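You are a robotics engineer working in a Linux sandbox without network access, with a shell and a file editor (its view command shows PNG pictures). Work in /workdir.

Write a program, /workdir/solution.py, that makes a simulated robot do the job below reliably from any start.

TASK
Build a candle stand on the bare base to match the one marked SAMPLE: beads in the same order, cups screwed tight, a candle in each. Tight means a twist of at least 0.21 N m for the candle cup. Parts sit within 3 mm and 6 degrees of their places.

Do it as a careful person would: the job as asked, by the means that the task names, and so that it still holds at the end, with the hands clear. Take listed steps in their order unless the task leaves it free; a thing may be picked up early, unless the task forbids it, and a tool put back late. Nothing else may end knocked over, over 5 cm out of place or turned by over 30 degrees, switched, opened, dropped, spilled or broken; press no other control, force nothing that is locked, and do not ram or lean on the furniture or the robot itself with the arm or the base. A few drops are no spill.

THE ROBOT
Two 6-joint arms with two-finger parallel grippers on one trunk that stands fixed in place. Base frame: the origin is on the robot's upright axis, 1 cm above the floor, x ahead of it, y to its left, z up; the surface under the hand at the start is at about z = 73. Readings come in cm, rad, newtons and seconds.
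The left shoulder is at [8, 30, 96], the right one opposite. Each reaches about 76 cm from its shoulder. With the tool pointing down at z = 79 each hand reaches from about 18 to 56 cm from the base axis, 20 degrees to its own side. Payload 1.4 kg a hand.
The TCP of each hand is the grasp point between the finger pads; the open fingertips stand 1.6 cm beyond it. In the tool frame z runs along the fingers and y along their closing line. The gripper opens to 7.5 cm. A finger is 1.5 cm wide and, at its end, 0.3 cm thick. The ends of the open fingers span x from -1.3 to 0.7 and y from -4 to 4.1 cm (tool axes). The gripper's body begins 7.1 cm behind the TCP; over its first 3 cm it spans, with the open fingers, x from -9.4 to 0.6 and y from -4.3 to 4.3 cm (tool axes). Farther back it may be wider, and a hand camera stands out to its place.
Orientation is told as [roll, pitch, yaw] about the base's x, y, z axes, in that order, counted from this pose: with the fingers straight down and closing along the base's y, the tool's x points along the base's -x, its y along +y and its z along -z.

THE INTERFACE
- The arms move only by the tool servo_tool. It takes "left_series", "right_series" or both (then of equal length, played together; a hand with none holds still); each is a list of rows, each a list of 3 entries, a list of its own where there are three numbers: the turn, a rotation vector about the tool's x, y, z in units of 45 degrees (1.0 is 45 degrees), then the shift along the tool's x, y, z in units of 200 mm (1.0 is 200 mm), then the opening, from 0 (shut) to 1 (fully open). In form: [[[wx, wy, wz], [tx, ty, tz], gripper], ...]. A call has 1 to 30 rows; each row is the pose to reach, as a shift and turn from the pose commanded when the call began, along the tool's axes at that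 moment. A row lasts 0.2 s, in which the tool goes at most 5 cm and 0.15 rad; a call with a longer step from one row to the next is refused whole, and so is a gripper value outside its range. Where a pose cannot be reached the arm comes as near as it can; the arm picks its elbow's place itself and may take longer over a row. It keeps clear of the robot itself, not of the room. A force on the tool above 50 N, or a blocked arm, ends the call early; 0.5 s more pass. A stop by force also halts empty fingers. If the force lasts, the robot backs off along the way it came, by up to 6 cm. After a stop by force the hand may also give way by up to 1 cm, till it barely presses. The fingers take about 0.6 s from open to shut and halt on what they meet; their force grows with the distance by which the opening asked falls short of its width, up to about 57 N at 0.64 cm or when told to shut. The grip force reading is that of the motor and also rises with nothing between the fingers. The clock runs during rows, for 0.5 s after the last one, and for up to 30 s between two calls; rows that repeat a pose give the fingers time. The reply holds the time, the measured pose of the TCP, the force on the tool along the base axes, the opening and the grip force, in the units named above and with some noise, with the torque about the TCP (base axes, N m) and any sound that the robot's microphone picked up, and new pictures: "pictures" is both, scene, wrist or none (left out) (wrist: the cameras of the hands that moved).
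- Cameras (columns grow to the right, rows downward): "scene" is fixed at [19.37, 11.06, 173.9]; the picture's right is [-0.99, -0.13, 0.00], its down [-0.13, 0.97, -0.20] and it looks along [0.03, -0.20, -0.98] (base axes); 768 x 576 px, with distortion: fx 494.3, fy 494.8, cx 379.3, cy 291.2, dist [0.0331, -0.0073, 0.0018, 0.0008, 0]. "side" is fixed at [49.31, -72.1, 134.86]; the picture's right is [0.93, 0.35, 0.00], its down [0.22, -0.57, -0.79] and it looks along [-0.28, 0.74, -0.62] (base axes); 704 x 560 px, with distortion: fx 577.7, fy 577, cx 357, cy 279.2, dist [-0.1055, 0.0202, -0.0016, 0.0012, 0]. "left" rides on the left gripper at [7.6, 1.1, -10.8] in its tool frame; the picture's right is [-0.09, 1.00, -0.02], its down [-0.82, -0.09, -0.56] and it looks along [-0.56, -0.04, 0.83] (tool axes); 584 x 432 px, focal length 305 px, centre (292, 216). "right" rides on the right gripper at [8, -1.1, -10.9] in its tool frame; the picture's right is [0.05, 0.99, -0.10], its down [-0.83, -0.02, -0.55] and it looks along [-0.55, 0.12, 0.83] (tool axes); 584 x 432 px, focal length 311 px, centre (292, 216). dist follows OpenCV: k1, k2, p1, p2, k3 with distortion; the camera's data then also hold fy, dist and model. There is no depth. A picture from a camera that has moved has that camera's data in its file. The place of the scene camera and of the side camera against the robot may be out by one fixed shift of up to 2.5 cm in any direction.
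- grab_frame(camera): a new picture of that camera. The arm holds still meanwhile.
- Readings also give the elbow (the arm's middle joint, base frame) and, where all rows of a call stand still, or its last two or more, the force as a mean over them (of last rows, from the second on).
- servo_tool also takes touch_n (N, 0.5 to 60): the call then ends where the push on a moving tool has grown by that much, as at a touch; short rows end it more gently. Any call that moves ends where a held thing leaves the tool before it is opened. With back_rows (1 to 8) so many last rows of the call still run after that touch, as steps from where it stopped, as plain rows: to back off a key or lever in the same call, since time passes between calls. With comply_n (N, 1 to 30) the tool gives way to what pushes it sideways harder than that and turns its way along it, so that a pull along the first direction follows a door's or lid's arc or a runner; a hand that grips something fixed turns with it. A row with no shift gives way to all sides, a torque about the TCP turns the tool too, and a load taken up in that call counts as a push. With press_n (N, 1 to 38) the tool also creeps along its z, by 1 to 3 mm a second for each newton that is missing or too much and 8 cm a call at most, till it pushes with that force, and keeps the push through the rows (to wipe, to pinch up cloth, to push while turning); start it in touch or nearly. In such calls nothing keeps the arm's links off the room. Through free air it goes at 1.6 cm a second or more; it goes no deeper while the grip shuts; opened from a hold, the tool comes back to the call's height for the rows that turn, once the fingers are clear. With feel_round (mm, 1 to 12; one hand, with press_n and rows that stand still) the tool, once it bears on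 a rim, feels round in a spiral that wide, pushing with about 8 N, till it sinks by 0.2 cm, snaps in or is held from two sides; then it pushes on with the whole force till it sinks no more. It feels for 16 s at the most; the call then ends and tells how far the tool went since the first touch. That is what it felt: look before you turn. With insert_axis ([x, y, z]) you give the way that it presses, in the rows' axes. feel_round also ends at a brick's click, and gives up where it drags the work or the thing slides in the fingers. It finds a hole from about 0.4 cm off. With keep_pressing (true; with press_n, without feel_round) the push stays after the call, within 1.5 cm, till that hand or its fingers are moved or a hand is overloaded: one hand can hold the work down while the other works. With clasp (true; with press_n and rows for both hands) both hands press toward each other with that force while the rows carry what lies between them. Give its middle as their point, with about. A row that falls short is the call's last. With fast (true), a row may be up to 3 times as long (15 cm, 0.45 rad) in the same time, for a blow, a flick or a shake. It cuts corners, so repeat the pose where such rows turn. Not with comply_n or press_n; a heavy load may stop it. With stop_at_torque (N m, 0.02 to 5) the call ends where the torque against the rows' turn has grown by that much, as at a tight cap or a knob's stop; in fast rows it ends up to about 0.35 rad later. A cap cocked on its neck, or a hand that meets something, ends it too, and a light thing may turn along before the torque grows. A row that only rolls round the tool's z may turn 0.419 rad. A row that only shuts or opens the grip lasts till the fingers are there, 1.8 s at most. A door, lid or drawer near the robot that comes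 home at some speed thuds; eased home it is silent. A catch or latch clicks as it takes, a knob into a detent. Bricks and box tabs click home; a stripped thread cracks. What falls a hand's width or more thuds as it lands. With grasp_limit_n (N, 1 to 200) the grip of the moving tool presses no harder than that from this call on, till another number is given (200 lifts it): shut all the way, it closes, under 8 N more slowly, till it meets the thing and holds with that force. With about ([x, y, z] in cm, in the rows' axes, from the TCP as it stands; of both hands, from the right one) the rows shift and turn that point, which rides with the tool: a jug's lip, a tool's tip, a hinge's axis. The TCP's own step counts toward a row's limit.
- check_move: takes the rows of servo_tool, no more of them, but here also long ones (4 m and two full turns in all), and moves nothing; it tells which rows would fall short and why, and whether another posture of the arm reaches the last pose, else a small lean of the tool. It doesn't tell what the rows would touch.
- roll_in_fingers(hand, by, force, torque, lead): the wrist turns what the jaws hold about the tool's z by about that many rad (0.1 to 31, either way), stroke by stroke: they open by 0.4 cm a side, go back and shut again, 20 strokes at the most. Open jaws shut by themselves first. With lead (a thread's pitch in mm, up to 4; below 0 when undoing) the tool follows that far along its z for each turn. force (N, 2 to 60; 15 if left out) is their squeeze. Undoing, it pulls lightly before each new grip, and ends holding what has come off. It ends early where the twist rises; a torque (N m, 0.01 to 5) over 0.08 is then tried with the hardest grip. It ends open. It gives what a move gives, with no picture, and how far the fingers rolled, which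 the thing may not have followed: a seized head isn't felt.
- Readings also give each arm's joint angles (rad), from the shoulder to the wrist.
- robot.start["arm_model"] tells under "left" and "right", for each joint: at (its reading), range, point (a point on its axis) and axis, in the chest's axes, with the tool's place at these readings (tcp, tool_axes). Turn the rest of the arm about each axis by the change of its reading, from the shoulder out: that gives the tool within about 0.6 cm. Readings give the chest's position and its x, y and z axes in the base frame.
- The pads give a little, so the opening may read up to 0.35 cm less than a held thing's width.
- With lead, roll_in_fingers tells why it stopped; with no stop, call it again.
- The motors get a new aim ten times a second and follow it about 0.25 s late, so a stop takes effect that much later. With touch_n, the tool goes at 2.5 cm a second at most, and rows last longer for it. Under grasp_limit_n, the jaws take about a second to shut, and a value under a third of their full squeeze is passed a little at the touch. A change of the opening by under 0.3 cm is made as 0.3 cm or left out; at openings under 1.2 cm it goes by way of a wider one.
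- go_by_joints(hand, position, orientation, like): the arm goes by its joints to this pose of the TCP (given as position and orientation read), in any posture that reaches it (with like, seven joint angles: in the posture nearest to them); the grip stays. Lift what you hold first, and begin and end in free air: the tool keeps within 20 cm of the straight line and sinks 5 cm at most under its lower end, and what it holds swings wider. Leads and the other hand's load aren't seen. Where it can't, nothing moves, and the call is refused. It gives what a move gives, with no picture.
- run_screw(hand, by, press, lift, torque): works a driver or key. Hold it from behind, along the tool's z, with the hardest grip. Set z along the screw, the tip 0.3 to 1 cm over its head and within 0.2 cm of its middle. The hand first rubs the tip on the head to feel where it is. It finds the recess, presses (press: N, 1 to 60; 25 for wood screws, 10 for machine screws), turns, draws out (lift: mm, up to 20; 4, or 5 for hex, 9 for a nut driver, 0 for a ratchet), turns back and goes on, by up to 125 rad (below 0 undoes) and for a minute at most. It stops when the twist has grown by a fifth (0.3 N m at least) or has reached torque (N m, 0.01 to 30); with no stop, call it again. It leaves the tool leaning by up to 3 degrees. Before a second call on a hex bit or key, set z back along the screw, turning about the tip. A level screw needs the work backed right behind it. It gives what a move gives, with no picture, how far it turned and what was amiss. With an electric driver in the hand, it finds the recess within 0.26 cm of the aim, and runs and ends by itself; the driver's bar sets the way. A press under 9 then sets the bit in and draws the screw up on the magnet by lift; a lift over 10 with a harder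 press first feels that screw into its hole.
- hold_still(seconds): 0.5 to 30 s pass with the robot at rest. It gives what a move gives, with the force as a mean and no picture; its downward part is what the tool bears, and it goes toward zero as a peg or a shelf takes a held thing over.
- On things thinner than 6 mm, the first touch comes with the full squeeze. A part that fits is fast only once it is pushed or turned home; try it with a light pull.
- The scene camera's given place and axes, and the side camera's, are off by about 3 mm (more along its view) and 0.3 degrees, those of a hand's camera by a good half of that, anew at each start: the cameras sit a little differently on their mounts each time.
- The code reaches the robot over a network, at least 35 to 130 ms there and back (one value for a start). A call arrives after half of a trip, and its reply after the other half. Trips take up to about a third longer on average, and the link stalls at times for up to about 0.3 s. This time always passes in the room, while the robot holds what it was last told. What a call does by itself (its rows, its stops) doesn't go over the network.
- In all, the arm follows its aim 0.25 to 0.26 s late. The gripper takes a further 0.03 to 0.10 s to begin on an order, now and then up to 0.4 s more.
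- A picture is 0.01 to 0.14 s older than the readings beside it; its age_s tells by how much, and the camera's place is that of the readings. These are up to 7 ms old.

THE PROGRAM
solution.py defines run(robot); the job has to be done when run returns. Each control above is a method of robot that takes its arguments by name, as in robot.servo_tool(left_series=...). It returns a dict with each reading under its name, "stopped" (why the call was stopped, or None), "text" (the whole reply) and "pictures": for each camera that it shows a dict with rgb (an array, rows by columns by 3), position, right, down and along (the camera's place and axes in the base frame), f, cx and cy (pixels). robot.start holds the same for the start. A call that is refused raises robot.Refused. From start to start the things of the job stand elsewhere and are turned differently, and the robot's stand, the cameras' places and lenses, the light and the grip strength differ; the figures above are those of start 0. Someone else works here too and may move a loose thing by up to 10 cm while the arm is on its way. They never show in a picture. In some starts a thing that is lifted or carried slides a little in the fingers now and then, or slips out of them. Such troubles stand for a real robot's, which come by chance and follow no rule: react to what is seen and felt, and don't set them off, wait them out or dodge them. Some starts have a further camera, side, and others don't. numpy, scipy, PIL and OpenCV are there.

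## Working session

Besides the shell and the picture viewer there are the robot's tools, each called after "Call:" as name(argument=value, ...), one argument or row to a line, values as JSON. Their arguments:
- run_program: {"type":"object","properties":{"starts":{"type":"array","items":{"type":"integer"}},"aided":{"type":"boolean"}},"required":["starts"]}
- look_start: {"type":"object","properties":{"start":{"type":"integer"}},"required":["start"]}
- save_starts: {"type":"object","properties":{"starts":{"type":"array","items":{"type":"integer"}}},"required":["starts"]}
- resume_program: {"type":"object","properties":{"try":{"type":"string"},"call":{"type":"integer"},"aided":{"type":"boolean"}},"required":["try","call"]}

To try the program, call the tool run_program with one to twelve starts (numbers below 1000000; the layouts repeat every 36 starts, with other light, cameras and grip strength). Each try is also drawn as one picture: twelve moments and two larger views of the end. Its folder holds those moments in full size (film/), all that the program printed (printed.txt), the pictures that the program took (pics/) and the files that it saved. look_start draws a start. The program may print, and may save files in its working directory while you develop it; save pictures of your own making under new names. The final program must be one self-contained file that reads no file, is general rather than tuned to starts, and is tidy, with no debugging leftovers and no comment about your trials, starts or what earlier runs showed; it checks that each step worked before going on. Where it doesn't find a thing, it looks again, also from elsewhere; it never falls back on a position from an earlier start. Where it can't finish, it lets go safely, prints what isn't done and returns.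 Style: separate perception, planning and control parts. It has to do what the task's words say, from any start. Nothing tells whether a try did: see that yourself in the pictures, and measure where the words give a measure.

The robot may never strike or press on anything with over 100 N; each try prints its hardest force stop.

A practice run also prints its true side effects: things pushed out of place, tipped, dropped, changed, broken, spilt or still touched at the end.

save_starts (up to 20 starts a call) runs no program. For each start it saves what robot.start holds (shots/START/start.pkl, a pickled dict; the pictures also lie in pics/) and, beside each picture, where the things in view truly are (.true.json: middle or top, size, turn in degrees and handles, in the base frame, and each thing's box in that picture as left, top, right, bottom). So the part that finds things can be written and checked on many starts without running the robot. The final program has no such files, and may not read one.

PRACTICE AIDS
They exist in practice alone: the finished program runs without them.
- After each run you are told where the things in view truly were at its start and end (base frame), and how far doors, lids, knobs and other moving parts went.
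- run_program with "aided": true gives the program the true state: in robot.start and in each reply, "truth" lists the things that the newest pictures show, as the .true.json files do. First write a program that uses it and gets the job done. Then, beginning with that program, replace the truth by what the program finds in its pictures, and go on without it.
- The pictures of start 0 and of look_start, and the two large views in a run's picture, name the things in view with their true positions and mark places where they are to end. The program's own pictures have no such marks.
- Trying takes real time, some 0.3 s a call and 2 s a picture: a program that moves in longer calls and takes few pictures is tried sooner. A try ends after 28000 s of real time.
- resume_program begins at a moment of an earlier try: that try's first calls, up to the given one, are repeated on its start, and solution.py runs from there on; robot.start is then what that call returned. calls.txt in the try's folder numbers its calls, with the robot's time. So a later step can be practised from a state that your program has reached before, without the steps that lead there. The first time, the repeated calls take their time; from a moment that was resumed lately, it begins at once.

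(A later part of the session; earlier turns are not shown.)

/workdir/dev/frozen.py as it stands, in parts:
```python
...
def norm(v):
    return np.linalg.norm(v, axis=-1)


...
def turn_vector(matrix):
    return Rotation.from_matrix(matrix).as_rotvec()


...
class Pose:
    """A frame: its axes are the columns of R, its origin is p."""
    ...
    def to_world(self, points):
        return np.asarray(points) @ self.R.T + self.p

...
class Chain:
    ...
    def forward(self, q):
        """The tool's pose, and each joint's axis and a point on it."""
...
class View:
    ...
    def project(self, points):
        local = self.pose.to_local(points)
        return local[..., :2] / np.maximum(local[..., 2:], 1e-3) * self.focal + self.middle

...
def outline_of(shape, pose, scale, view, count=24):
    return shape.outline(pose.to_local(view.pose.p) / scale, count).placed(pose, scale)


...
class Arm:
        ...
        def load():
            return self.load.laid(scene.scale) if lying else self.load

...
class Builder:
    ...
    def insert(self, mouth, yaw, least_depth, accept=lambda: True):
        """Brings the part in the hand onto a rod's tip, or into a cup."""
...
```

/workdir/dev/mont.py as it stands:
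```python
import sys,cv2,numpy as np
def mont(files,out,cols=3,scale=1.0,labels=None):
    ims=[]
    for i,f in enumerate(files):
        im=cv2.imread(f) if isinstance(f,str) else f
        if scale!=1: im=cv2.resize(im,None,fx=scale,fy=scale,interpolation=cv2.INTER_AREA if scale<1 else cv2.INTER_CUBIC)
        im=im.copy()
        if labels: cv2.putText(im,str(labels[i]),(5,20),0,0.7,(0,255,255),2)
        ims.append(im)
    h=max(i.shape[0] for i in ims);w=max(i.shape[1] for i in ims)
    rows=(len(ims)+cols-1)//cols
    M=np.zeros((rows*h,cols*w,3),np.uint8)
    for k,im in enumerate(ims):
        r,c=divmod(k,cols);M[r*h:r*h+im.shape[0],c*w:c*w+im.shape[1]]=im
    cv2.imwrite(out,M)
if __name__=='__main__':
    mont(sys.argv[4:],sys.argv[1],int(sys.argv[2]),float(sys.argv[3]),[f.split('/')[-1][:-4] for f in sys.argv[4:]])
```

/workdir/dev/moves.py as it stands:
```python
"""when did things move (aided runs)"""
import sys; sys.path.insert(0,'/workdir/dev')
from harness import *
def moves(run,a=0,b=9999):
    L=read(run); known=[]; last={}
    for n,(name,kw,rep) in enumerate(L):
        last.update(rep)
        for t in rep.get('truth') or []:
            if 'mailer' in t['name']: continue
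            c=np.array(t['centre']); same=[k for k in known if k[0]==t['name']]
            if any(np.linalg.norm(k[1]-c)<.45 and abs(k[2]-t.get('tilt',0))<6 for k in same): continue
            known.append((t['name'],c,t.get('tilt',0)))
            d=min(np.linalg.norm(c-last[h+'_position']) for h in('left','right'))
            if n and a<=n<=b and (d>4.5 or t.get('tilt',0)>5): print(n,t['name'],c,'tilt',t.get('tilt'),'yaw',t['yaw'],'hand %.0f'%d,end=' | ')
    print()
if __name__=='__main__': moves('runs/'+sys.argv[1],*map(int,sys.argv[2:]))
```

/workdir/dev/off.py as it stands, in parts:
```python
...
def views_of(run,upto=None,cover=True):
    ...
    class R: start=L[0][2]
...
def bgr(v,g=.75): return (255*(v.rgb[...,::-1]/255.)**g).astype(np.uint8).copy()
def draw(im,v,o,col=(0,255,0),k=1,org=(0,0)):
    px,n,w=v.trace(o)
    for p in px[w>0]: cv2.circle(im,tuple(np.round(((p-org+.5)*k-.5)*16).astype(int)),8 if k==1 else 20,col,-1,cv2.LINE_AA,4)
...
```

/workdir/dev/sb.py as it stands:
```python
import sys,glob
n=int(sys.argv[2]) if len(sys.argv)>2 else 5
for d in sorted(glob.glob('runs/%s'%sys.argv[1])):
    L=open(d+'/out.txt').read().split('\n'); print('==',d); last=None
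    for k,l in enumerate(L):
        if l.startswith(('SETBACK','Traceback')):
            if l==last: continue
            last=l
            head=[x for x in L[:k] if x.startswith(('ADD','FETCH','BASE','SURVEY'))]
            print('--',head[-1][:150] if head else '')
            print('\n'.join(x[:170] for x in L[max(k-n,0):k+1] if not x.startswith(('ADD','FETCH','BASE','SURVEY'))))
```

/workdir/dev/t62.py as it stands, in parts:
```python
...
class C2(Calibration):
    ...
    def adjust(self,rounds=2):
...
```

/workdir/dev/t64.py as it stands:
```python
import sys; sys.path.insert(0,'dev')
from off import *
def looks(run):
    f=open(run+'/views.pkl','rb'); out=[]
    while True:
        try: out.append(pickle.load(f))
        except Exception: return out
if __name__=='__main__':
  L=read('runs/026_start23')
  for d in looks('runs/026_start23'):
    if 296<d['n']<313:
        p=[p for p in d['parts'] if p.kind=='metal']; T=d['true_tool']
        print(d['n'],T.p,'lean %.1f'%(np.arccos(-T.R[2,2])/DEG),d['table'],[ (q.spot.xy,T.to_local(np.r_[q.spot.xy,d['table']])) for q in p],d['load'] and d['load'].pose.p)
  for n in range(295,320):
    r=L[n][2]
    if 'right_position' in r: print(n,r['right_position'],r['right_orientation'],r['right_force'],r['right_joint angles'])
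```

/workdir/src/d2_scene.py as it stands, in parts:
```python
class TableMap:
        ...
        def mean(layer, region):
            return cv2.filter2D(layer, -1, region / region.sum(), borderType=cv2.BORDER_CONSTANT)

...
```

```bash
cd /workdir && cat > dev/t65.py <<'EOF'
import sys; sys.path.insert(0,'dev')
from t64 import *
run='runs/026_start23'
for n in (66,84,218,241,294,320):
    c=pickle.load(open('%s/ck%s.pkl'%(run,n),'rb')).scene.calibration
    for h in HANDS: print(n,h[0],np.round(c.errors[h]/c.ERROR_SPREADS,1))
b,V,L=views_of(run); D={d['n']:d for d in looks(run)}; ims=[]
for v in V:
    if v.n in (230,305,309):
        d=D[v.n]; v.pose=d['pose']; v.true_tool=d['true_tool']; im=cv2.resize(bgr(v)[120:300,200:440],None,fx=3,fy=3)
        for p in d['parts']:
            if norm(p.spot.xy-v.true_tool.p[:2])<5: draw(im,v,outline_of(p.shape,Pose(np.eye(3),np.r_[p.spot.xy,d['table']]),d['scale'],v),k=3,org=(200,120))
        for x in (-.6,.6):
            for s in(-1,1):
                px=(v.project(v.true_tool.to_world([x,s*v.width/2,1.6]))-(200,120)+.5)*3; cv2.circle(im,tuple(px.astype(int)),3,(0,0,255),-1)
        ims.append(im)
mont(ims,'view/a.png',3,1,[230,305,309])
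EOF
python3 dev/t65.py
```

```text
66 l [-0.3  0.4 -0.3  3.  -0.2  1.   0.   0.2 -1.3  1.3  0.3  0.   0.2 -0.2 -0.5  0.9 -0.8 -0.8 -0.4 -0.7  0.1  0.8  0.4 -0.9 -0.1 -0.  -0.2  2.  -0.1 -0.1]
66 r [ 0.4 -0.2  0.   0.8  0.7  0.3  0.   0.3  0.1  0.3  0.1  0.  -0.2 -0.6 -0.2 -0.4  0.3 -0.  -0.1 -0.8  0.2 -0.8 -0.4  0.9  0.3  0.3  0.2 -0.2 -0.  -0.5]
84 l [-0.3  1.1  0.4  2.  -0.2  1.1  0.   0.  -0.7  1.3  0.3  0.   0.2 -0.1 -0.5  0.9 -0.4 -1.8 -0.5 -0.7  0.1  0.7  1.1 -0.7 -0.   0.3  0.1  0.9 -0.1 -0.1]
84 r [ 0.3  0.1  0.4  0.4  0.7  0.3  0.   0.3  0.2  0.5  0.2  0.  -0.  -0.6 -0.2 -0.5 -0.4  0.1 -0.2 -0.7  0.1 -0.7 -1.1  0.7  0.5  0.3  0.6  0.2 -0.  -0.4]
218 l [-0.3  1.9 -0.4  2.1 -0.2  1.   0.  -0.5 -0.4  0.8  0.3  0.   0.8 -0.2 -0.6  0.9 -1.3 -0.9 -0.7 -0.8  0.1  0.7  1.6 -0.7  0.   0.8 -0.6  0.3 -0.1 -0.1]
218 r [ 0.3  0.3  0.4  0.2  0.7  0.3  0.   0.5  0.1  0.5  0.2  0.   0.1 -0.5 -0.1 -0.6 -0.8  0.1 -0.2 -0.7  0.1 -0.7 -1.6  0.7  0.5  0.3  0.9  0.5 -0.1 -0.5]
241 l [-0.2  1.9  0.   2.  -0.2  1.   0.  -0.7 -0.4  0.7  0.4  0.   0.6 -0.2 -0.6  0.9 -0.8 -1.  -0.5 -0.8  0.1  0.6  1.1  0.   0.   0.7 -1.   0.3 -0.1 -0.1]
241 r [ 0.3 -0.7 -0.2  0.8  0.7  0.3  0.   0.8  0.2  0.7  0.   0.   0.2 -0.6 -0.2 -0.5 -0.4  0.2 -0.1 -0.7  0.1 -0.6 -1.1 -0.   0.9  0.1  1.1  0.8 -0.  -0.4]
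294 l [-0.5  3.2  0.1  2.  -0.2  0.9  0.  -1.8 -0.8  1.   0.4  0.   1.4  0.  -0.1  0.1 -0.6 -0.2 -0.8 -0.9  0.2  0.6  1.6 -0.  -0.1  3.6 -0.2  0.6 -0.1 -0.6]
294 r [-0.  -0.4 -0.2  0.5  0.7  0.3  0.   0.8  0.3  0.8 -0.   0.   0.2 -0.6 -0.2 -0.5 -1.   0.2 -0.3 -0.7 -0.  -0.6 -1.6  0.   1.  -0.2  1.3  1.3  0.  -0.5]
320 l [-0.4  3.2 -0.3  2.3 -0.2  0.9  0.  -2.  -0.9  0.7  0.4  0.   1.4  0.1 -0.1  0.1 -0.7  0.  -0.8 -0.8  0.2  0.6  1.6 -0.4 -0.   3.6 -0.7  0.5 -0.1 -0.6]
320 r [ 0.1 -0.2  0.2  0.6  0.7  0.4  0.   0.6 -0.   0.6  0.2 -0.   0.3 -0.8 -0.3 -0.4 -1.6  1.1  0.  -0.7  0.  -0.6 -1.6  0.4  0.9  0.3  0.9  0.  -0.1 -0.3]
```

View /workdir/view/a.png

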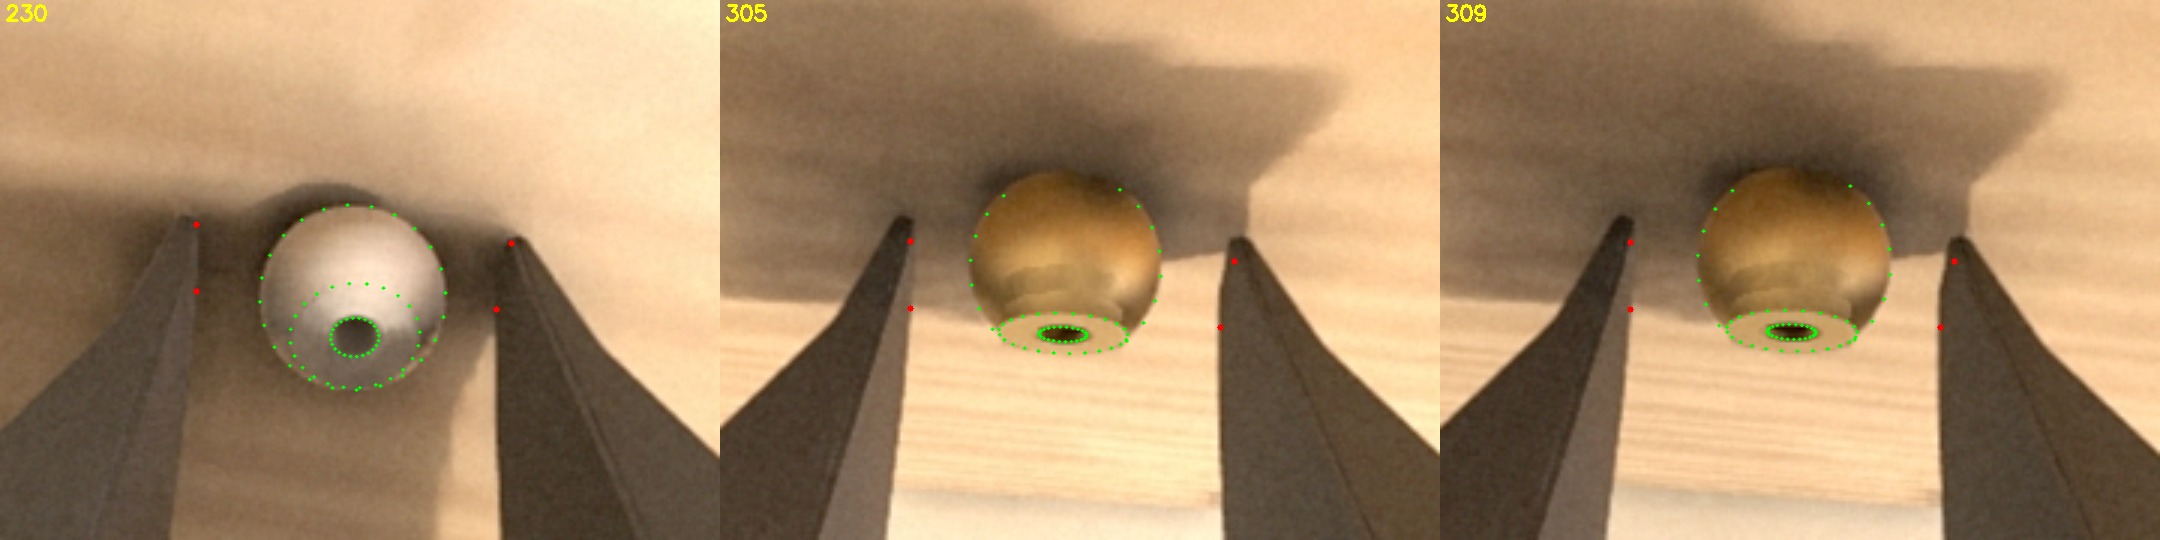

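```bash
cd /workdir && cat > dev/t66.py <<'EOF'
import sys; sys.path.insert(0,'dev')
from t62 import *
d='runs/026_start23'
def get(n=294,ex=[]):
    c=pickle.load(open('%s/ck%s.pkl'%(d,n),'rb')).scene.calibration; c.__class__=C2; c.extra=ex; return c
c=get(); e0=c.adjust(6)
for k,(v,seen) in enumerate(c.sightings.items()):
    if v.hand=='left':
        f=c.chains['left'].forward(v.joints)[0]; print(k,v.joints,v.tool.p-f.p,turn_vector(v.tool.R@f.R.T)/DEG,'|',v.true_tool.p-v.tool.p,np.round(c.play[v]/c.PLAY,1),len(seen))
c=get()
for v in c.sightings: v.tool=c.chains[v.hand].forward(v.joints)[0]
print(c.adjust(6)-e0,c.scale)
EOF
python3 dev/t66.py
```

```text
0 [-0.68 -0.13  1.95  1.33  1.57 -1.55] [-0.04  0.04  0.02] [ 0.06 -0.1  -0.05] | [-0.91 -0.39 -0.14] [-0.3  0.1  0.  -0.5  1.5 -0.1] 5
1 [-0.65  0.23  1.56  1.27  1.57  0.15] [-0.03 -0.03 -0.05] [-0.01  0.08 -0.05] | [-0.68 -0.54 -0.1 ] [ 0.9 -0.   0.1  0.2 -1.4  0.4] 3
2 [ 0.04 -0.24  2.04  1.35  1.57  1.52] [-0.07 -0.07 -0.04] [-0.03  0.07 -0.03] | [-0.93  0.65  0.2 ] [ 0.7  0.7  1.   0.7 -1.4  0.1] 5
3 [0.49 0.28 1.5  1.36 1.57 1.11] [ 0.02 -0.04  0.01] [ 0.09 -0.01 -0.03] | [-0.74  1.32  0.01] [ 0.4 -0.9 -0.5  0.2 -0.5  1.2] 8
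4 [0.86 0.12 1.7  1.33 1.57 0.23] [-0.05  0.02 -0.02] [ 0.1   0.01 -0.07] | [-0.58  1.89  0.2 ] [-1.5  0.4  1.9  2.  -0.3  1.6] 9
5 [ 0.44  0.04  1.78  1.32  1.57 -0.29] [-0.02  0.06  0.01] [ 0.05  0.   -0.01] | [-1.03  1.3   0.34] [-0.4  0.6  1.1  0.7  0.5 -0.3] 8
6 [-0.16  0.12  1.7   1.33  1.57 -0.01] [-0.07 -0.02  0.01] [-0.04 -0.06 -0.  ] | [-1.01  0.25  0.31] [ 0.7 -0.6 -0.1  0.3 -0.1 -0.5] 8
7 [0.3  0.35 1.4  1.3  1.57 0.08] [-0.01 -0.05  0.1 ] [-0.01 -0.11 -0.14] | [-1.12  1.14 -0.  ] [-0.3  0.   0.1  0.1  0.4  0. ] 11
8 [0.83 0.43 1.28 1.26 1.57 0.01] [-0.01 -0.01 -0.01] [-0.01 -0.11 -0.07] | [-0.83  1.98 -0.37] [ 0.6  0.5  0.6  0.4 -0.9  0.3] 7
9 [0.54 0.46 1.25 1.13 1.57 0.15] [-0.04  0.01  0.02] [ 0.02 -0.11 -0.06] | [-1.14  1.52 -0.59] [ 1.3  1.  -0.1 -1.3 -0.2 -1. ] 7
10 [ 0.56  0.71  0.76  1.25  1.6  -0.72] [-0.    0.05  0.01] [-0.05 -0.13  0.01] | [-1.33  1.9  -1.21] [-0.4 -1.6 -0.9 -0.2 -1.3  1.7] 5
11 [ 0.04  0.83  0.52  1.37  1.57 -0.  ] [-0.03  0.04  0.02] [ 0.06 -0.12 -0.06] | [-1.74  0.97 -1.45] [-1.2  0.2  0.5  1.   0.5 -0. ] 3
12 [-0.36  0.62  1.    1.26  1.57 -0.15] [-0.03 -0.01 -0.02] [ 0.05 -0.03 -0.05] | [-1.37 -0.05 -0.75] [-0.4 -0.4 -0.4 -0.4 -0.1  0.4] 2
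13 [-0.21  0.42  1.31  1.31  1.57 -0.15] [-0.12  0.03 -0.01] [-0.03  0.02 -0.02] | [-1.1   0.26 -0.08] [-0.3 -1.2 -2.  -2.2 -0.3  0.4] 7
14 [ 0.05  0.26  1.53  1.35  1.57 -1.09] [-0.04 -0.03 -0.05] [-0.04  0.02 -0.15] | [-1.13  0.91 -0.02] [-1.5  0.3 -1.7 -2.7  1.4  0. ] 7
33 [ 0.64  0.22  2.21  0.62  1.57 -0.01] [-0.08  0.02 -0.02] [ 0.01 -0.02 -0.08] | [-0.97  1.89 -0.15] [-2.1  1.1  2.   1.5  0.2  1.4] 4
34 [ 0.65  0.42  2.3   0.31  1.57 -0.02] [-0.04  0.06 -0.01] [ 0.09 -0.02 -0.01] | [-1.01  1.95 -0.41] [-0.8 -0.7 -1.  -0.5  0.4 -0.1] 1
35 [ 0.67  0.73  1.16  1.15  1.57 -0.04] [-0.04 -0.03  0.02] [-0.04 -0.07 -0.11] | [-0.81  1.96 -0.4 ] [-0.8 -0.7 -1.  -0.9  0.7 -0.3] 5
36 [ 0.68  0.74  1.23  1.06  1.57 -0.03] [-0.04  0.03  0.02] [-0.01 -0.08 -0.05] | [-0.93  1.88 -0.45] [ 0.7 -0.4 -0.5 -0.4  0.3 -0.6] 4
37 [ 0.68  0.74  1.22  1.07  1.57 -0.03] [-0.04  0.03 -0.01] [ 0.07 -0.04 -0.06] | [-0.94  1.87 -0.45] [ 0.8 -0.5 -0.6 -0.4  0.3 -0.7] 5
38 [ 0.67  0.75  1.27  1.01  1.57 -0.03] [-0.03 -0.01 -0.03] [ 0.03 -0.09 -0.08] | [-0.92  1.89 -0.43] [ 0.6 -1.1 -0.8 -0.3  0.2 -0.7] 4
39 [ 0.68  0.73  1.19  1.11  1.57 -0.04] [ 0.    0.06 -0.04] [ 0.   -0.02  0.05] | [-0.88  1.9  -0.45] [ 0.1  0.1 -0.7 -1.   0.2 -0.8] 5
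40 [ 0.15  1.14  0.65  1.21  1.58 -1.27] [ 0.11 -0.01  0.15] [-0.09 -0.34 -0.05] | [-2.22  1.26 -1.74] [-0.4  1.7  2.7  3.6 -0.8  0.4] 3
41 [ 0.16  1.34  0.51  1.15  1.58 -1.27] [-0.03  0.01 -0.04] [-0.04  0.01 -0.08] | [-2.51  1.09 -2.12] [ 1.3  1.3  1.6  1.9 -0.4  0.5] 1
42 [ 0.67  0.75  1.16  1.13  1.57 -0.04] [-0.07  0.04  0.02] [ 0.01 -0.01 -0.11] | [-0.86  1.96 -0.46] [-0.6  0.1 -0.5 -0.7  0.2 -0.5] 5
43 [ 0.68  0.7   1.3   1.02  1.57 -0.03] [0.02 0.   0.02] [-0.06 -0.16 -0.05] | [-0.95  1.88 -0.45] [ 0.7 -0.2 -0.1 -0.   0.2 -0.5] 4
44 [ 0.67  0.7   1.29  1.02  1.57 -0.02] [0.01 0.02 0.05] [-0.09 -0.14 -0.02] | [-0.95  1.87 -0.46] [ 0.9 -0.1 -0.1 -0.1  0.5 -0.7] 5
45 [ 0.67  0.71  1.33  0.98  1.57 -0.02] [-0.07  0.02 -0.06] [ 0.04  0.04 -0.07] | [-0.96  1.89 -0.48] [ 0.7 -0.1 -0.2 -0.2  0.2 -0.7] 4
46 [ 0.67  0.7   1.24  1.09  1.56 -0.03] [-0.05  0.05 -0.07] [0.07 0.08 0.02] | [-0.93  1.84 -0.43] [ 0.6  0.3 -0.4 -0.8  0.1 -0.5] 5
-4.4452761538805134 0.9941335516060645
```

```bash
cd /workdir && python3 dev/sb.py '026_start[12][545]' 9 | cut -c1-150; grep -A0 "FETCH cup\|ADD . cup" runs/026_start16/out.txt; sed -n '/^class View/,/^class Match/p' src/c_pictures.py
```

```text
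== runs/026_start15
-- FETCH crystal False False right [ 26.29 -26.  ] [24.8 15.8 73.9] lean 0
step #215
   look #216 base 0.46 n 4 play [ 0.04 -0.02 -0.03] tb 73.90 sc 1.029
  on pearl 0.50
step #216
   align [0.25 0.08 0.18] 1.72
   look #219 base None n 3 play [-0.02 -0.02 -0.01] tb 73.84 sc 1.029 cry[ 26 -26] 0.08
   align [ 0.28 -0.15  0.17] 2.99
   look #221 base 0.52 n 5 play [-0.08  0.03 -0.03] tb 73.80 sc 1.029 cry[ 26 -26] 0.05
SETBACK the crystal is not where it was
-- FETCH metal False False right [ 42.97 -20.52] [24.8  -5.8  73.89] lean 0
   align [-0.18  0.06 -0.12] 1.28
   look #331 base None n 1 play [ 0.07 -0.03  0.03] tb 73.90 sc 1.027
    settle [ 0.06 -0.06 -0.04] [ 0.14 -0.37 -0.39  0.54  0.35  0.2 ]
   align [ 0.06 -0.19 -0.01] 1.27
   look #333 base None n 1 play [0.09 0.11 0.08] tb 73.93 sc 1.027
  width 2.74
   look #336 base None n 0 play [0.1  0.11 0.09] tb 73.93 sc 1.027
  held [-0.13 -0.    1.66] 0.44
SETBACK there is no room to put the metal down
== runs/026_start24
-- ADD 1 metal left [48.93 13.6 ] t 529
    settle [-0.08 -0.21 -0.34] [ 0.22 -0.69  0.11  0.38  0.38  0.09]
    settle [-0.19  0.01 -0.36] [ 0.25 -0.55  0.28  0.11  0.31  0.25]
   look #319 base 0.44 n 2 play [-0.05 -0.05 -0.17] tb 73.24 sc 1.008
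step #319
   align [ 0.03 -0.12  0.07] 1.22
   look #323 base 0.63 n 2 play [ 0.    0.01 -0.01] tb 73.24 sc 1.008 met[49 14] 0.19
   align [0. 0. 0.] 5.14
   look #325 base 0.57 n 7 play [0.01 0.01 0.02] tb 73.26 sc 1.008 met[49 14] 0.16
SETBACK the metal is not where it was
== runs/026_start25
-- ADD 1 metal right [37.91  1.29] t 599
   align [0. 0. 0.] 2.29
   look #351 base 0.44 n 3 play [ 0.04 -0.04  0.  ] tb 74.33 sc 1.015
    settle [0.06 0.07 0.13] [ 0.3  -0.29 -0.61  0.55  0.38  0.34]
   align [ 0.07 -0.19  0.01] 1.18
   look #353 base 0.53 n 3 play [-0.05  0.07  0.01] tb 74.32 sc 1.015 met[38  1] 0.08
    settle [ 0.11  0.01 -0.08] [ 0.25 -0.17 -0.72  0.45  0.36  0.18]
   look #355 base 0.54 n 3 play [-0.04  0.07  0.02] tb 74.32 sc 1.015 met[38  1] 0.09
  width 0.00
SETBACK the fingers missed the metal
ADD 0 cup right [38.74 12.74] t 558
--
FETCH cup False False right [ 64.   -13.55] [ 51.2  -33.4   73.76] lean 28
--
ADD 2 cup right [ 51.33 -33.49] t 799
--
FETCH cup False False right [ 67.84 -26.23] [ 51.2  -33.4   73.79] lean 35
--
FETCH cup False False right [ 51.18 -33.59] [ 51.2  -33.4   73.97] lean 10
--
FETCH cup False False right [ 51.24 -33.37] [ 51.2  -33.4   73.91] lean 10
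--
FETCH cup False False right [ 51.18 -33.53] [ 51.2  -33.4   73.91] lean 10
--
FETCH cup False False right [ 51.26 -33.28] [ 51.2 -33.4  73.9] lean 10
--
ADD 1 cup right [ 51.25 -33.55] t 1078
class View:
    """A hand camera's picture. Its pose starts as the told one and is then calibrated."""

    CHANNELS = np.array([[0.35, 0.45, 0.2], [0.9, -0.9, 0.0], [0.4, 0.4, -0.8]], np.float32)

    def __init__(self, picture, hand, mount, joints):
        self.rgb, self.hand, self.mount, self.joints = picture["rgb"], hand, mount, joints
        self.focal, self.middle = picture["f"], np.array([picture["cx"], picture["cy"]]) - 0.5
        self.pose = camera_pose(picture)
        self.tool = self.true_tool = self.pose @ mount.inverse()
        self.clear = np.zeros(self.rgb.shape[:2], np.uint8)
        self.clear[3:-3, 3:-3] = 1

    def cover_fingers(self, opening):
        for hull in finger_hulls(opening):
            self.cover((self.pose @ self.mount.inverse()).to_world(hull))

    def cover_shelf(self, edge):
        """Marks as hidden what lies under a level plate that reaches from behind the robot to this edge."""
        if self.pose.p[2] > edge[2]:
            pixels = np.moveaxis(np.indices(self.clear.shape)[::-1], 0, -1)
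            self.clear[self.on_level(pixels, edge[2])[..., 0] < edge[0] + 0.3] = 0

    def cover(self, points):
        """Marks what lies behind the hull of these points as hidden."""
        cv2.fillConvexPoly(self.clear, cv2.convexHull(np.round(self.project(points)).astype(np.int32)), 0)
        View.edge_field.cache_clear()

    def project(self, points):
        local = self.pose.to_local(points)
        return local[..., :2] / np.maximum(local[..., 2:], 1e-3) * self.focal + self.middle

    def on_level(self, pixels, height):
        """Where the rays of these pixels meet a level plane."""
        flat = (np.asarray(pixels) - self.middle) / self.focal
        rays = np.concatenate([flat, np.ones_like(flat[..., :1])], axis=-1) @ self.pose.R.T
        return self.pose.p + rays * (height - self.pose.p[2]) / np.minimum(rays[..., 2:], -0.05)

    @staticmethod
    def sample(image, pixels):
        flat = np.clip(np.reshape(pixels, (-1, 2)), -9, 9999).astype(np.float32)
        rows = np.resize(flat, (len(flat) // 512 + 1, 512, 2))
        values = cv2.remap(image, rows, None, cv2.INTER_LINEAR).reshape(-1, *image.shape[2:])
        return values[:len(flat)].reshape(np.shape(pixels)[:-1] + image.shape[2:])

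    def sees(self, points):
        return self.sample(self.clear, self.project(points)) > 0

    def colours(self, points):
        return self.sample(self.rgb, self.project(points)).astype(float)

    @functools.lru_cache(maxsize=1)
    def gradients(self):
        """Colour gradients (rows, columns, channel) along x and y, in units of a faint edge."""
        image = cv2.GaussianBlur(self.rgb.astype(np.float32) @ self.CHANNELS.T, (0, 0), 0.6)
        light = np.sqrt(cv2.GaussianBlur(image[..., 0], (0, 0), 12) + 15)[..., None]
        gx, gy = (cv2.Scharr(image, -1, *order) / light for order in ((1, 0), (0, 1)))
        faint = 2.2 * np.median(np.hypot(norm(gx), norm(gy))[self.clear > 0])
        return gx / faint, gy / faint

    @functools.lru_cache(maxsize=1)
    def edge_field(self):
        """Each pixel's edge direction as a doubled angle, of length 0 (flat) to 1 (clear)."""
        gx, gy = self.gradients()
        xx, yy, xy = (gx * gx).sum(2), (gy * gy).sum(2), (gx * gy).sum(2)
        return np.dstack([xx - yy, 2 * xy]) * (self.clear / (xx + yy + 1))[..., None]

    def trace(self, outline):
        """An outline's pixels, their normals in the picture and the weights of those in view."""
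        pixels = self.project(outline.points)
        along = unit(self.project(outline.points + 0.01 * outline.tangents) - pixels)
        return pixels, along[..., ::-1] * [1, -1], outline.weights * self.sample(self.clear, pixels)

    def rate_shifts(self, outline, shifts):
        """The weight of the outline that lies on edges, for each of these shifts in space."""
        _, normals, weights = self.trace(outline)
        used = weights > 0
        met = self.sample(self.edge_field(), self.project(outline.points[used] + shifts[:, None]))
        return np.einsum("spk,pk->s", met, heading(2 * bearing(normals[used]))[:, :2] * weights[used, None])

    def edge_quality(self, pixels, normals):
        """Strength of the edges across these normals, and how clear they are (-1 to 1)."""
        gx, gy = (self.sample(g, pixels) for g in self.gradients())
        across = np.sum((gx * normals[..., :1] + gy * normals[..., 1:]) ** 2, axis=-1)
        total = np.sum(gx ** 2 + gy ** 2, axis=-1)
        return np.sqrt(across), (2 * across - total) / (total + 1)

    def best_shift(self, outline, reach):
        """The shift in pixels, within reach, at which the outline lies best on edges."""
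        pixels, normals, weights = self.trace(outline)
        steps = np.linspace(-reach, reach, 2 * int(reach / 1.2) + 3)
        shifts = np.stack(np.meshgrid(steps, steps), axis=-1).reshape(-1, 2)
        shifts = shifts[norm(shifts) <= reach]
        used = weights > 0
        quality = self.edge_quality(pixels[used] + shifts[:, None], normals[used])[1]
        fit = quality @ weights[used] * (1 - 0.1 * (norm(shifts) / reach) ** 2)
        return shifts[np.argmax(fit)]

    def edges_near(self, pixels, normals):
        """Offsets along the normals of the edges close by, with weights (0 where there is none)."""
        offsets = np.arange(-5.0, 5.5)
        strength, quality = self.edge_quality(pixels[:, None] + offsets[:, None] * normals[:, None],
                                              normals[:, None])
        before, here, after = strength[:, :-2], strength[:, 1:-1], strength[:, 2:]
        peak = (here > before) & (here >= after)
        fine = 0.5 * (after - before) / np.maximum(2 * here - before - after, 1e-6)
        share = here / (strength.max(axis=1, keepdims=True) + 1e-6)
        return offsets[1:-1] + peak * fine, peak * np.maximum(quality[:, 1:-1], 0) * np.sqrt(share)


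@dataclass
class Match:
```

```bash
cd /workdir && python3 dev/moves.py 026_start24 312 326; echo; python3 dev/moves.py 026_start25 343 357; echo; cat dev/ov.py; python3 dev/ov.py full 026_start24:319,323,325 026_start25:347,351,353; grep -n -B12 "look #351" runs/026_start25/out.txt | cut -c1-140
```

```text
352 metal bead [43.1 -4.2 75.3] tilt 0 yaw 133.0 hand 8 | 

from off import *
def loadviews(run,cover=True):
    b,V,L=views_of(run,None,cover); byn={v.n:v for v in V}; f=open(run+'/views.pkl','rb'); out={}
    while True:
        try: d=pickle.load(f)
        except Exception: break
        v=byn[d['n']]; v.pose,v.true_tool,v.d=d['pose'],d['true_tool'],d; out[d['n']]=v
    return out,L
def overlay(v,box=None,k=3):
    d=v.d; im=bgr(v,.6)
    if box is None:
        c=v.project(v.true_tool.to_world([0,0,2.5])).astype(int); box=(c[0]-100,max(c[1]-130,0),200,200)
    x,y,w,h=box; im=cv2.resize(im[y:y+h,x:x+w],None,fx=k,fy=k,interpolation=cv2.INTER_CUBIC)
    if d['base']:
        fr=Pose(turn(d['base'].yaw*UP),np.r_[d['base'].xy,d['table']])
        draw(im,v,stand_outline(d['stacks'],fr.to_local(v.pose.p)/d['scale']).placed(fr,d['scale']),(0,255,0),k,(x,y))
    for p in d['parts']: draw(im,v,outline_of(p.shape,Pose(np.eye(3),np.r_[p.spot.xy,d['table']]),d['scale'],v),(255,255,0),k,(x,y))
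    if d['load'] and d['load'].kind!='base': draw(im,v,outline_of(SHAPES[d['load'].kind],v.true_tool@d['load'].pose,d['scale'],v),(255,0,0),k,(x,y))
    return im
if __name__=='__main__':
    ims=[];lab=[];full=sys.argv[1]=='full'
    for a in sys.argv[2:]:
        r,ns=a.split(':'); V,L=loadviews('runs/'+r)
        for n in ns.split(','):
            v=V[int(n)] if int(n)>0 else list(V.values())[int(n)]
            ims.append(overlay(v,(0,0,584,432),1) if full else overlay(v)); lab.append('%s %d'%(r[9:],v.n))
    mont(ims,'view/a.png',min(3,len(ims)),1,lab)
309-    settle [-0.19  0.03  0.03] [ 0.18 -0.28 -0.31  0.36  0.05  0.17]
310-   look #338 base None n 1 play [-0.02 -0.11 -0.  ] tb 74.34 sc 1.016
311-  width 2.74
312-   look #341 base None n 0 play [-0.04 -0.09 -0.01] tb 74.34 sc 1.016
313-  held [-0.15 -0.01  1.58] 0.38
314-   align [-0.05 -0.11 -0.07] 1.06
315-   look #343 base 0.47 n 2 play [0.01 0.04 0.  ] tb 74.32 sc 1.016
316-    settle [ 0.02  0.03 -0.04] [ 0.21 -0.45  0.06 -0.02  0.21  0.23]
317-   look #348 base 0.38 n 3 play [-0.07 -0.07 -0.03] tb 74.33 sc 1.016
318-step #348
319-ADD 1 metal right [37.91  1.29] t 599
320-   align [0. 0. 0.] 2.29
321:   look #351 base 0.44 n 3 play [ 0.04 -0.04  0.  ] tb 74.33 sc 1.015Traceback (most recent call last):
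  File "/workdir/dev/ov.py", line 25, in <module>
    v=V[int(n)] if int(n)>0 else list(V.values())[int(n)]
      ~^^^^^^^^
KeyError: 347
```

View /workdir/view/a.png

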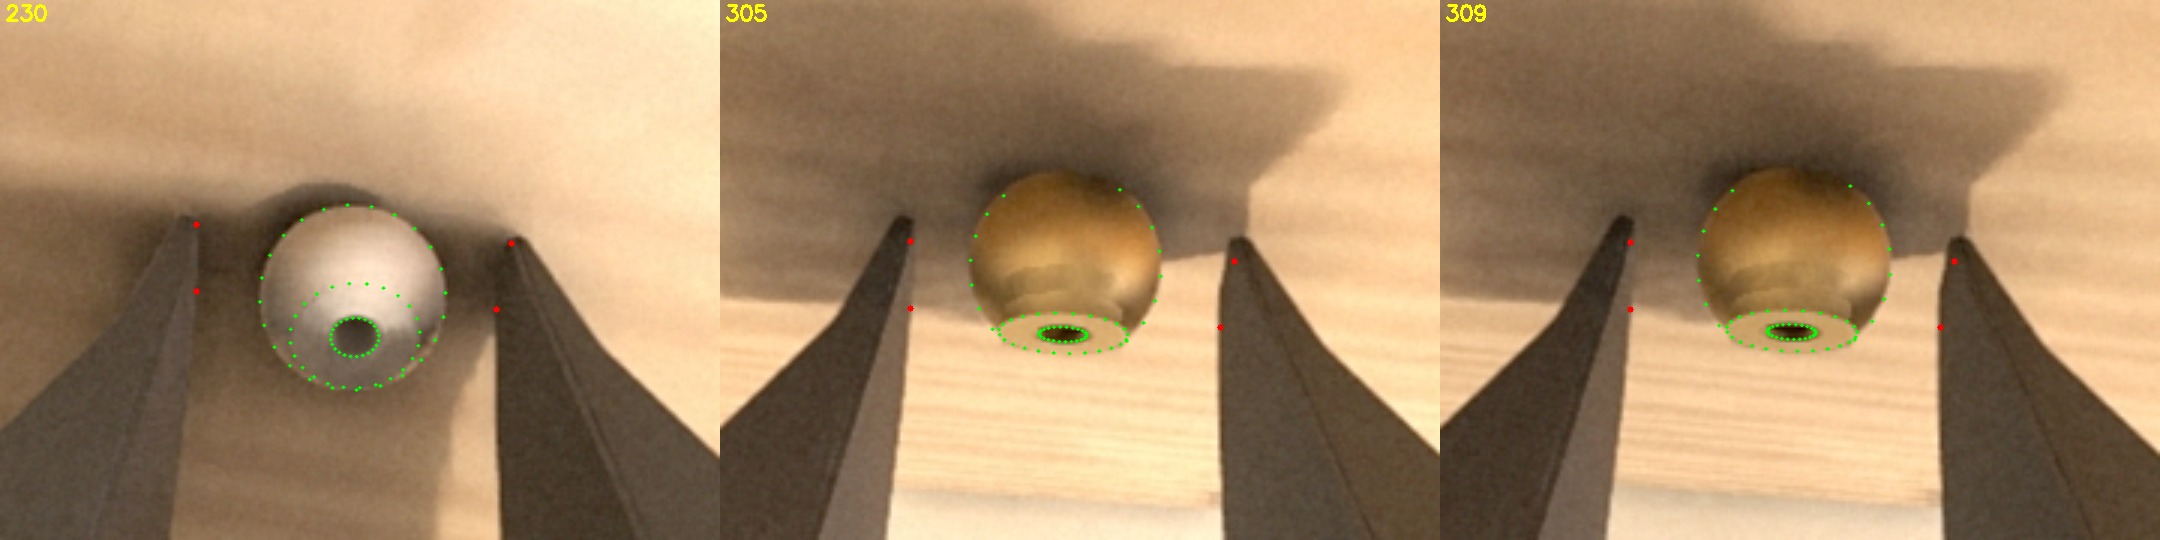

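```bash
cd /workdir && python3 dev/ov.py full 026_start24:319,323,325 026_start25:348,351,353; grep -n -B22 "look #319" runs/026_start24/out.txt | cut -c1-140
```

```text
266-   look #297 base 0.67 n 5 play [ 0.   -0.    0.02] tb 72.83 sc 1.011
267-  peck crystal [-0.01  0.03  0.96] [-0.02  0.07  0.96]
268-  lowered [ 0.02  0.05 -0.01]
269-step #300
270-   look #301 base 0.55 n 5 play [ 0.03 -0.02 -0.  ] tb 72.87 sc 1.011
271-  on crystal 0.51
272-step #301
273-FETCH metal False False right [68.41  0.8 ] [48.8  14.6  72.87] lean 52
274-   align [-0.03  0.08 -0.2 ] 0.91
275-   look #304 base None n 1 play [-0.01  0.01 -0.  ] tb 73.14 sc 1.008
276-    settle [-0.05  0.13  0.34] [ 0.24 -0.79  0.18  0.08  0.38  0.24]
277-   align [ 0.15 -0.26  0.02] 1.31
278-   look #306 base None n 1 play [-0.1   0.22  0.02] tb 73.15 sc 1.008
279-    settle [0.   0.09 0.11] [ 0.23 -0.68 -0.28  0.51  0.13  0.09]
280-   look #308 base None n 1 play [-0.08  0.19  0.03] tb 73.17 sc 1.008
281-  width 2.70
282-   look #311 base None n 0 play [-0.05  0.2  -0.02] tb 73.17 sc 1.008
283-  held [1.07 0.01 1.31] 0.67
284-   align [-2.49 -0.22 -0.11] 0.36
285-   look #313 base 0.19 n 2 play [-0.13  0.11  0.02] tb 73.17 sc 1.008
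286-    settle [-0.08 -0.21 -0.34] [ 0.22 -0.69  0.11  0.38  0.38  0.09]
287-    settle [-0.19  0.01 -0.36] [ 0.25 -0.55  0.28  0.11  0.31  0.25]
288:   look #319 base 0.44 n 2 play [-0.05 -0.05 -0.17] tb 73.24 sc 1.008
```

View /workdir/view/a.png

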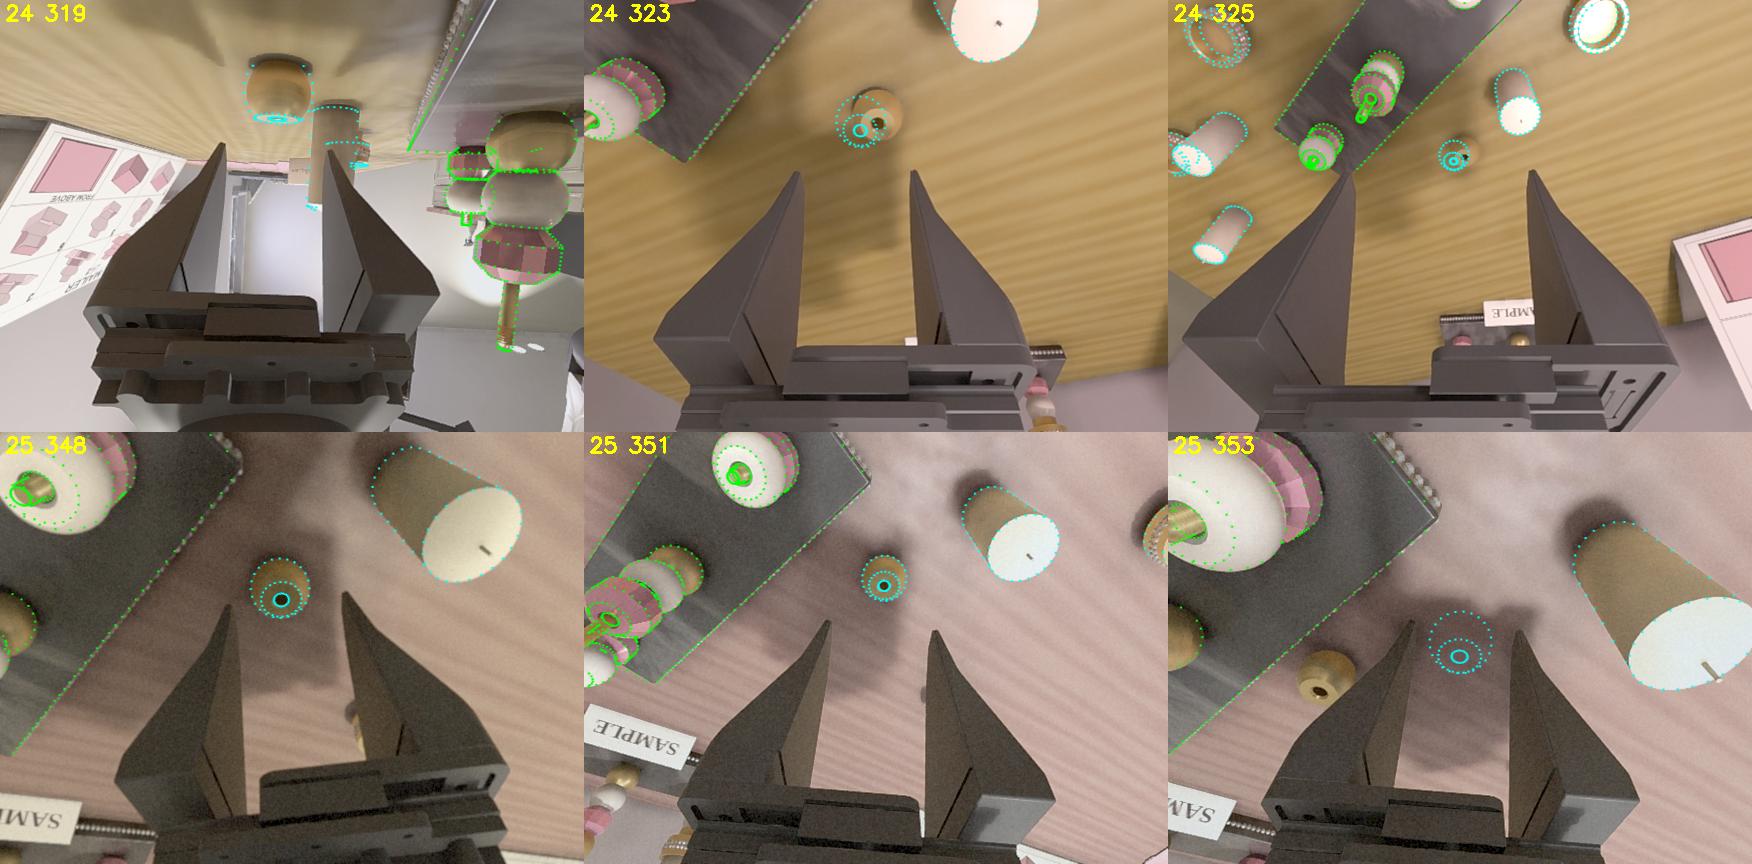

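```bash
cd /workdir && sed -n '/^class Outline/,/^class Shape/p;/^def finger_hulls/,/^$/p;/^def plate_outline/,/^def /p' src/b_shapes.py | head -90; grep -n "^def \|^class " src/b_shapes.py; cat > dev/t67.py <<'EOF'
import sys; sys.path.insert(0,'dev')
from off import *
out=[]
for run in sorted(glob.glob('runs/01[078]_*')+glob.glob('runs/02[016]_*')):
    try: b,V,L=views_of(run,30,False)
    except Exception as e: continue
    if L[0][2]['t']: continue
    for h in HANDS:
        W=[v for v in V if v.hand==h]
        if len(W)<8: continue
        v=W[0]; out.append((run,h,np.mean([w.rgb for w in W],0).astype(np.uint8),v.focal,v.middle,v.mount.R,v.mount.p,[w.width for w in W]))
pickle.dump(out,open('dev/fingers.pkl','wb')); print(len(out),out[0][-1])
ims=[cv2.resize((255*(o[2][120:330,110:490,::-1]/255.)**.6).astype(np.uint8),None,fx=2.2,fy=2.2,interpolation=cv2.INTER_CUBIC) for o in out[-4:]]
mont(ims,'view/a.png',2,1,[0,1,2,3])
EOF
python3 dev/t67.py
```

```text
class Outline:
    """Points on the edges that a thing shows, the edges' directions, and their weights."""
    points: np.ndarray
    tangents: np.ndarray
    weights: np.ndarray

    @staticmethod
    def join(outlines):
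        return Outline(np.concatenate([o.points for o in outlines], axis=-2),
                       np.concatenate([o.tangents for o in outlines], axis=-2),
                       np.concatenate([o.weights for o in outlines], axis=-1))

    def placed(self, pose, scale=1.0):
        return Outline(pose.to_world(scale * self.points), self.tangents @ pose.R.T, self.weights)


@dataclass(frozen=True)
class Turned:
    """A round shape, standing on the origin, at its nominal size.

    A ring is (radius, height, weight, slopes of the two faces that meet in it); a slope is the
    elevation of the face's normal in degrees. A wall is (radius and height at its bottom, the same
    at its top, weight), a ball is (radius, weight) and a hollow is (radius, its floor's height, weight).
    """
    radius: float
    height: float
    rings: tuple
    walls: tuple = ()
    ball: tuple = None
    hollow: tuple = None
    crown: float = 0.0  # what stands above the height without showing an edge

    @property
    def top(self):
        return self.height + self.crown

    def adding(self, rings, walls=()):
        return replace(self, rings=self.rings + rings, walls=self.walls + walls)

    def outline(self, eye, count=24):
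        """The edges seen from an eye point (or an array of them) in the shape's own frame."""
        eye = np.asarray(eye)[..., None, :]
        angles = np.arange(count) * 2 * np.pi / count
        pieces = [self._ring(eye, angles, *ring) for ring in self.rings]
        pieces += [self._wall(eye, count // 4, side, *wall) for wall in self.walls for side in (-1, 1)]
        if self.ball:
            pieces.append(self._horizon(eye, angles))
        if self.hollow:
            pieces.append(self._floor(eye, angles))
        return Outline.join(pieces)

    @staticmethod
    def _ring(eye, angles, radius, height, weight, slopes):
        outward = heading(angles)
        points = radius * outward + height * UP + 0 * eye
        sight = unit(eye - points)
        facing = np.max([np.sum(sight * (np.cos(s * DEG) * outward + np.sin(s * DEG) * UP), -1)
                         for s in slopes], axis=0)
        return Outline(points, np.cross(UP, outward) + 0 * eye, weight * (facing > 0) / len(angles))

    @staticmethod
    def _wall(eye, count, side, bottom, top, weight):
        radii, heights = np.linspace(bottom, top, 2 * count + 1)[1::2].T
        flare = (top[0] - bottom[0]) / (top[1] - bottom[1])
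        at_eye = bottom[0] + flare * (eye[..., 2] - bottom[1])
        away = np.maximum(norm(eye[..., :2]) + 1e-9, np.abs(at_eye))
        outward = heading(bearing(eye) + side * np.arccos(at_eye / away))
        points = radii[:, None] * outward + np.outer(heights, UP)
        seen = np.minimum(2 * (away - np.abs(at_eye)) / norm(eye - points), 1)
        return Outline(points, unit(UP + flare * outward) + 0 * points, weight * seen / (2 * count))

    def _floor(self, eye, angles):
        radius, floor, weight = self.hollow
        ring = self._ring(eye, angles, radius, floor, weight, (90,))
        at_rim = ring.points + (eye - ring.points) * (self.height - floor) / np.maximum(eye[..., 2:] - floor, 0.1)
        return Outline(ring.points, ring.tangents, ring.weights * (norm(at_rim[..., :2]) < 0.92 * radius))

    def _horizon(self, eye, angles):
        radius, weight = self.ball
        sight = eye - self.height / 2 * UP
        sine = radius / norm(sight)[..., None]
        first = unit(np.cross(sight, [0.6, 0.8, 0.0]))
        outward = np.cos(angles)[:, None] * first + np.sin(angles)[:, None] * np.cross(unit(sight), first)
        points = radius * (sine * unit(sight) + np.sqrt(1 - sine ** 2) * outward)
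        seen = np.abs(points[..., 2]) < self.height / 2
        return Outline(points + self.height / 2 * UP, np.cross(unit(sight), outward),
                       weight * seen / len(angles))


ROUND_BEAD = Turned(1.395, 2.12, ball=(1.385, 1.3),
2:class Outline:
19:class Turned:
107:class Lying:
134:def seat_of(rod, level):
140:def mouth_of(rod, level):
147:def plate_outline():
156:def rod_outline(rod, eye, beads=0):
164:def unhidden(points, eye, discs):
171:def stand_outline(stacks, eye):
100 [7.49, 7.49, 7.49, 7.49, 7.49, 7.49, 7.49, 7.49, 7.49, 7.49]
```

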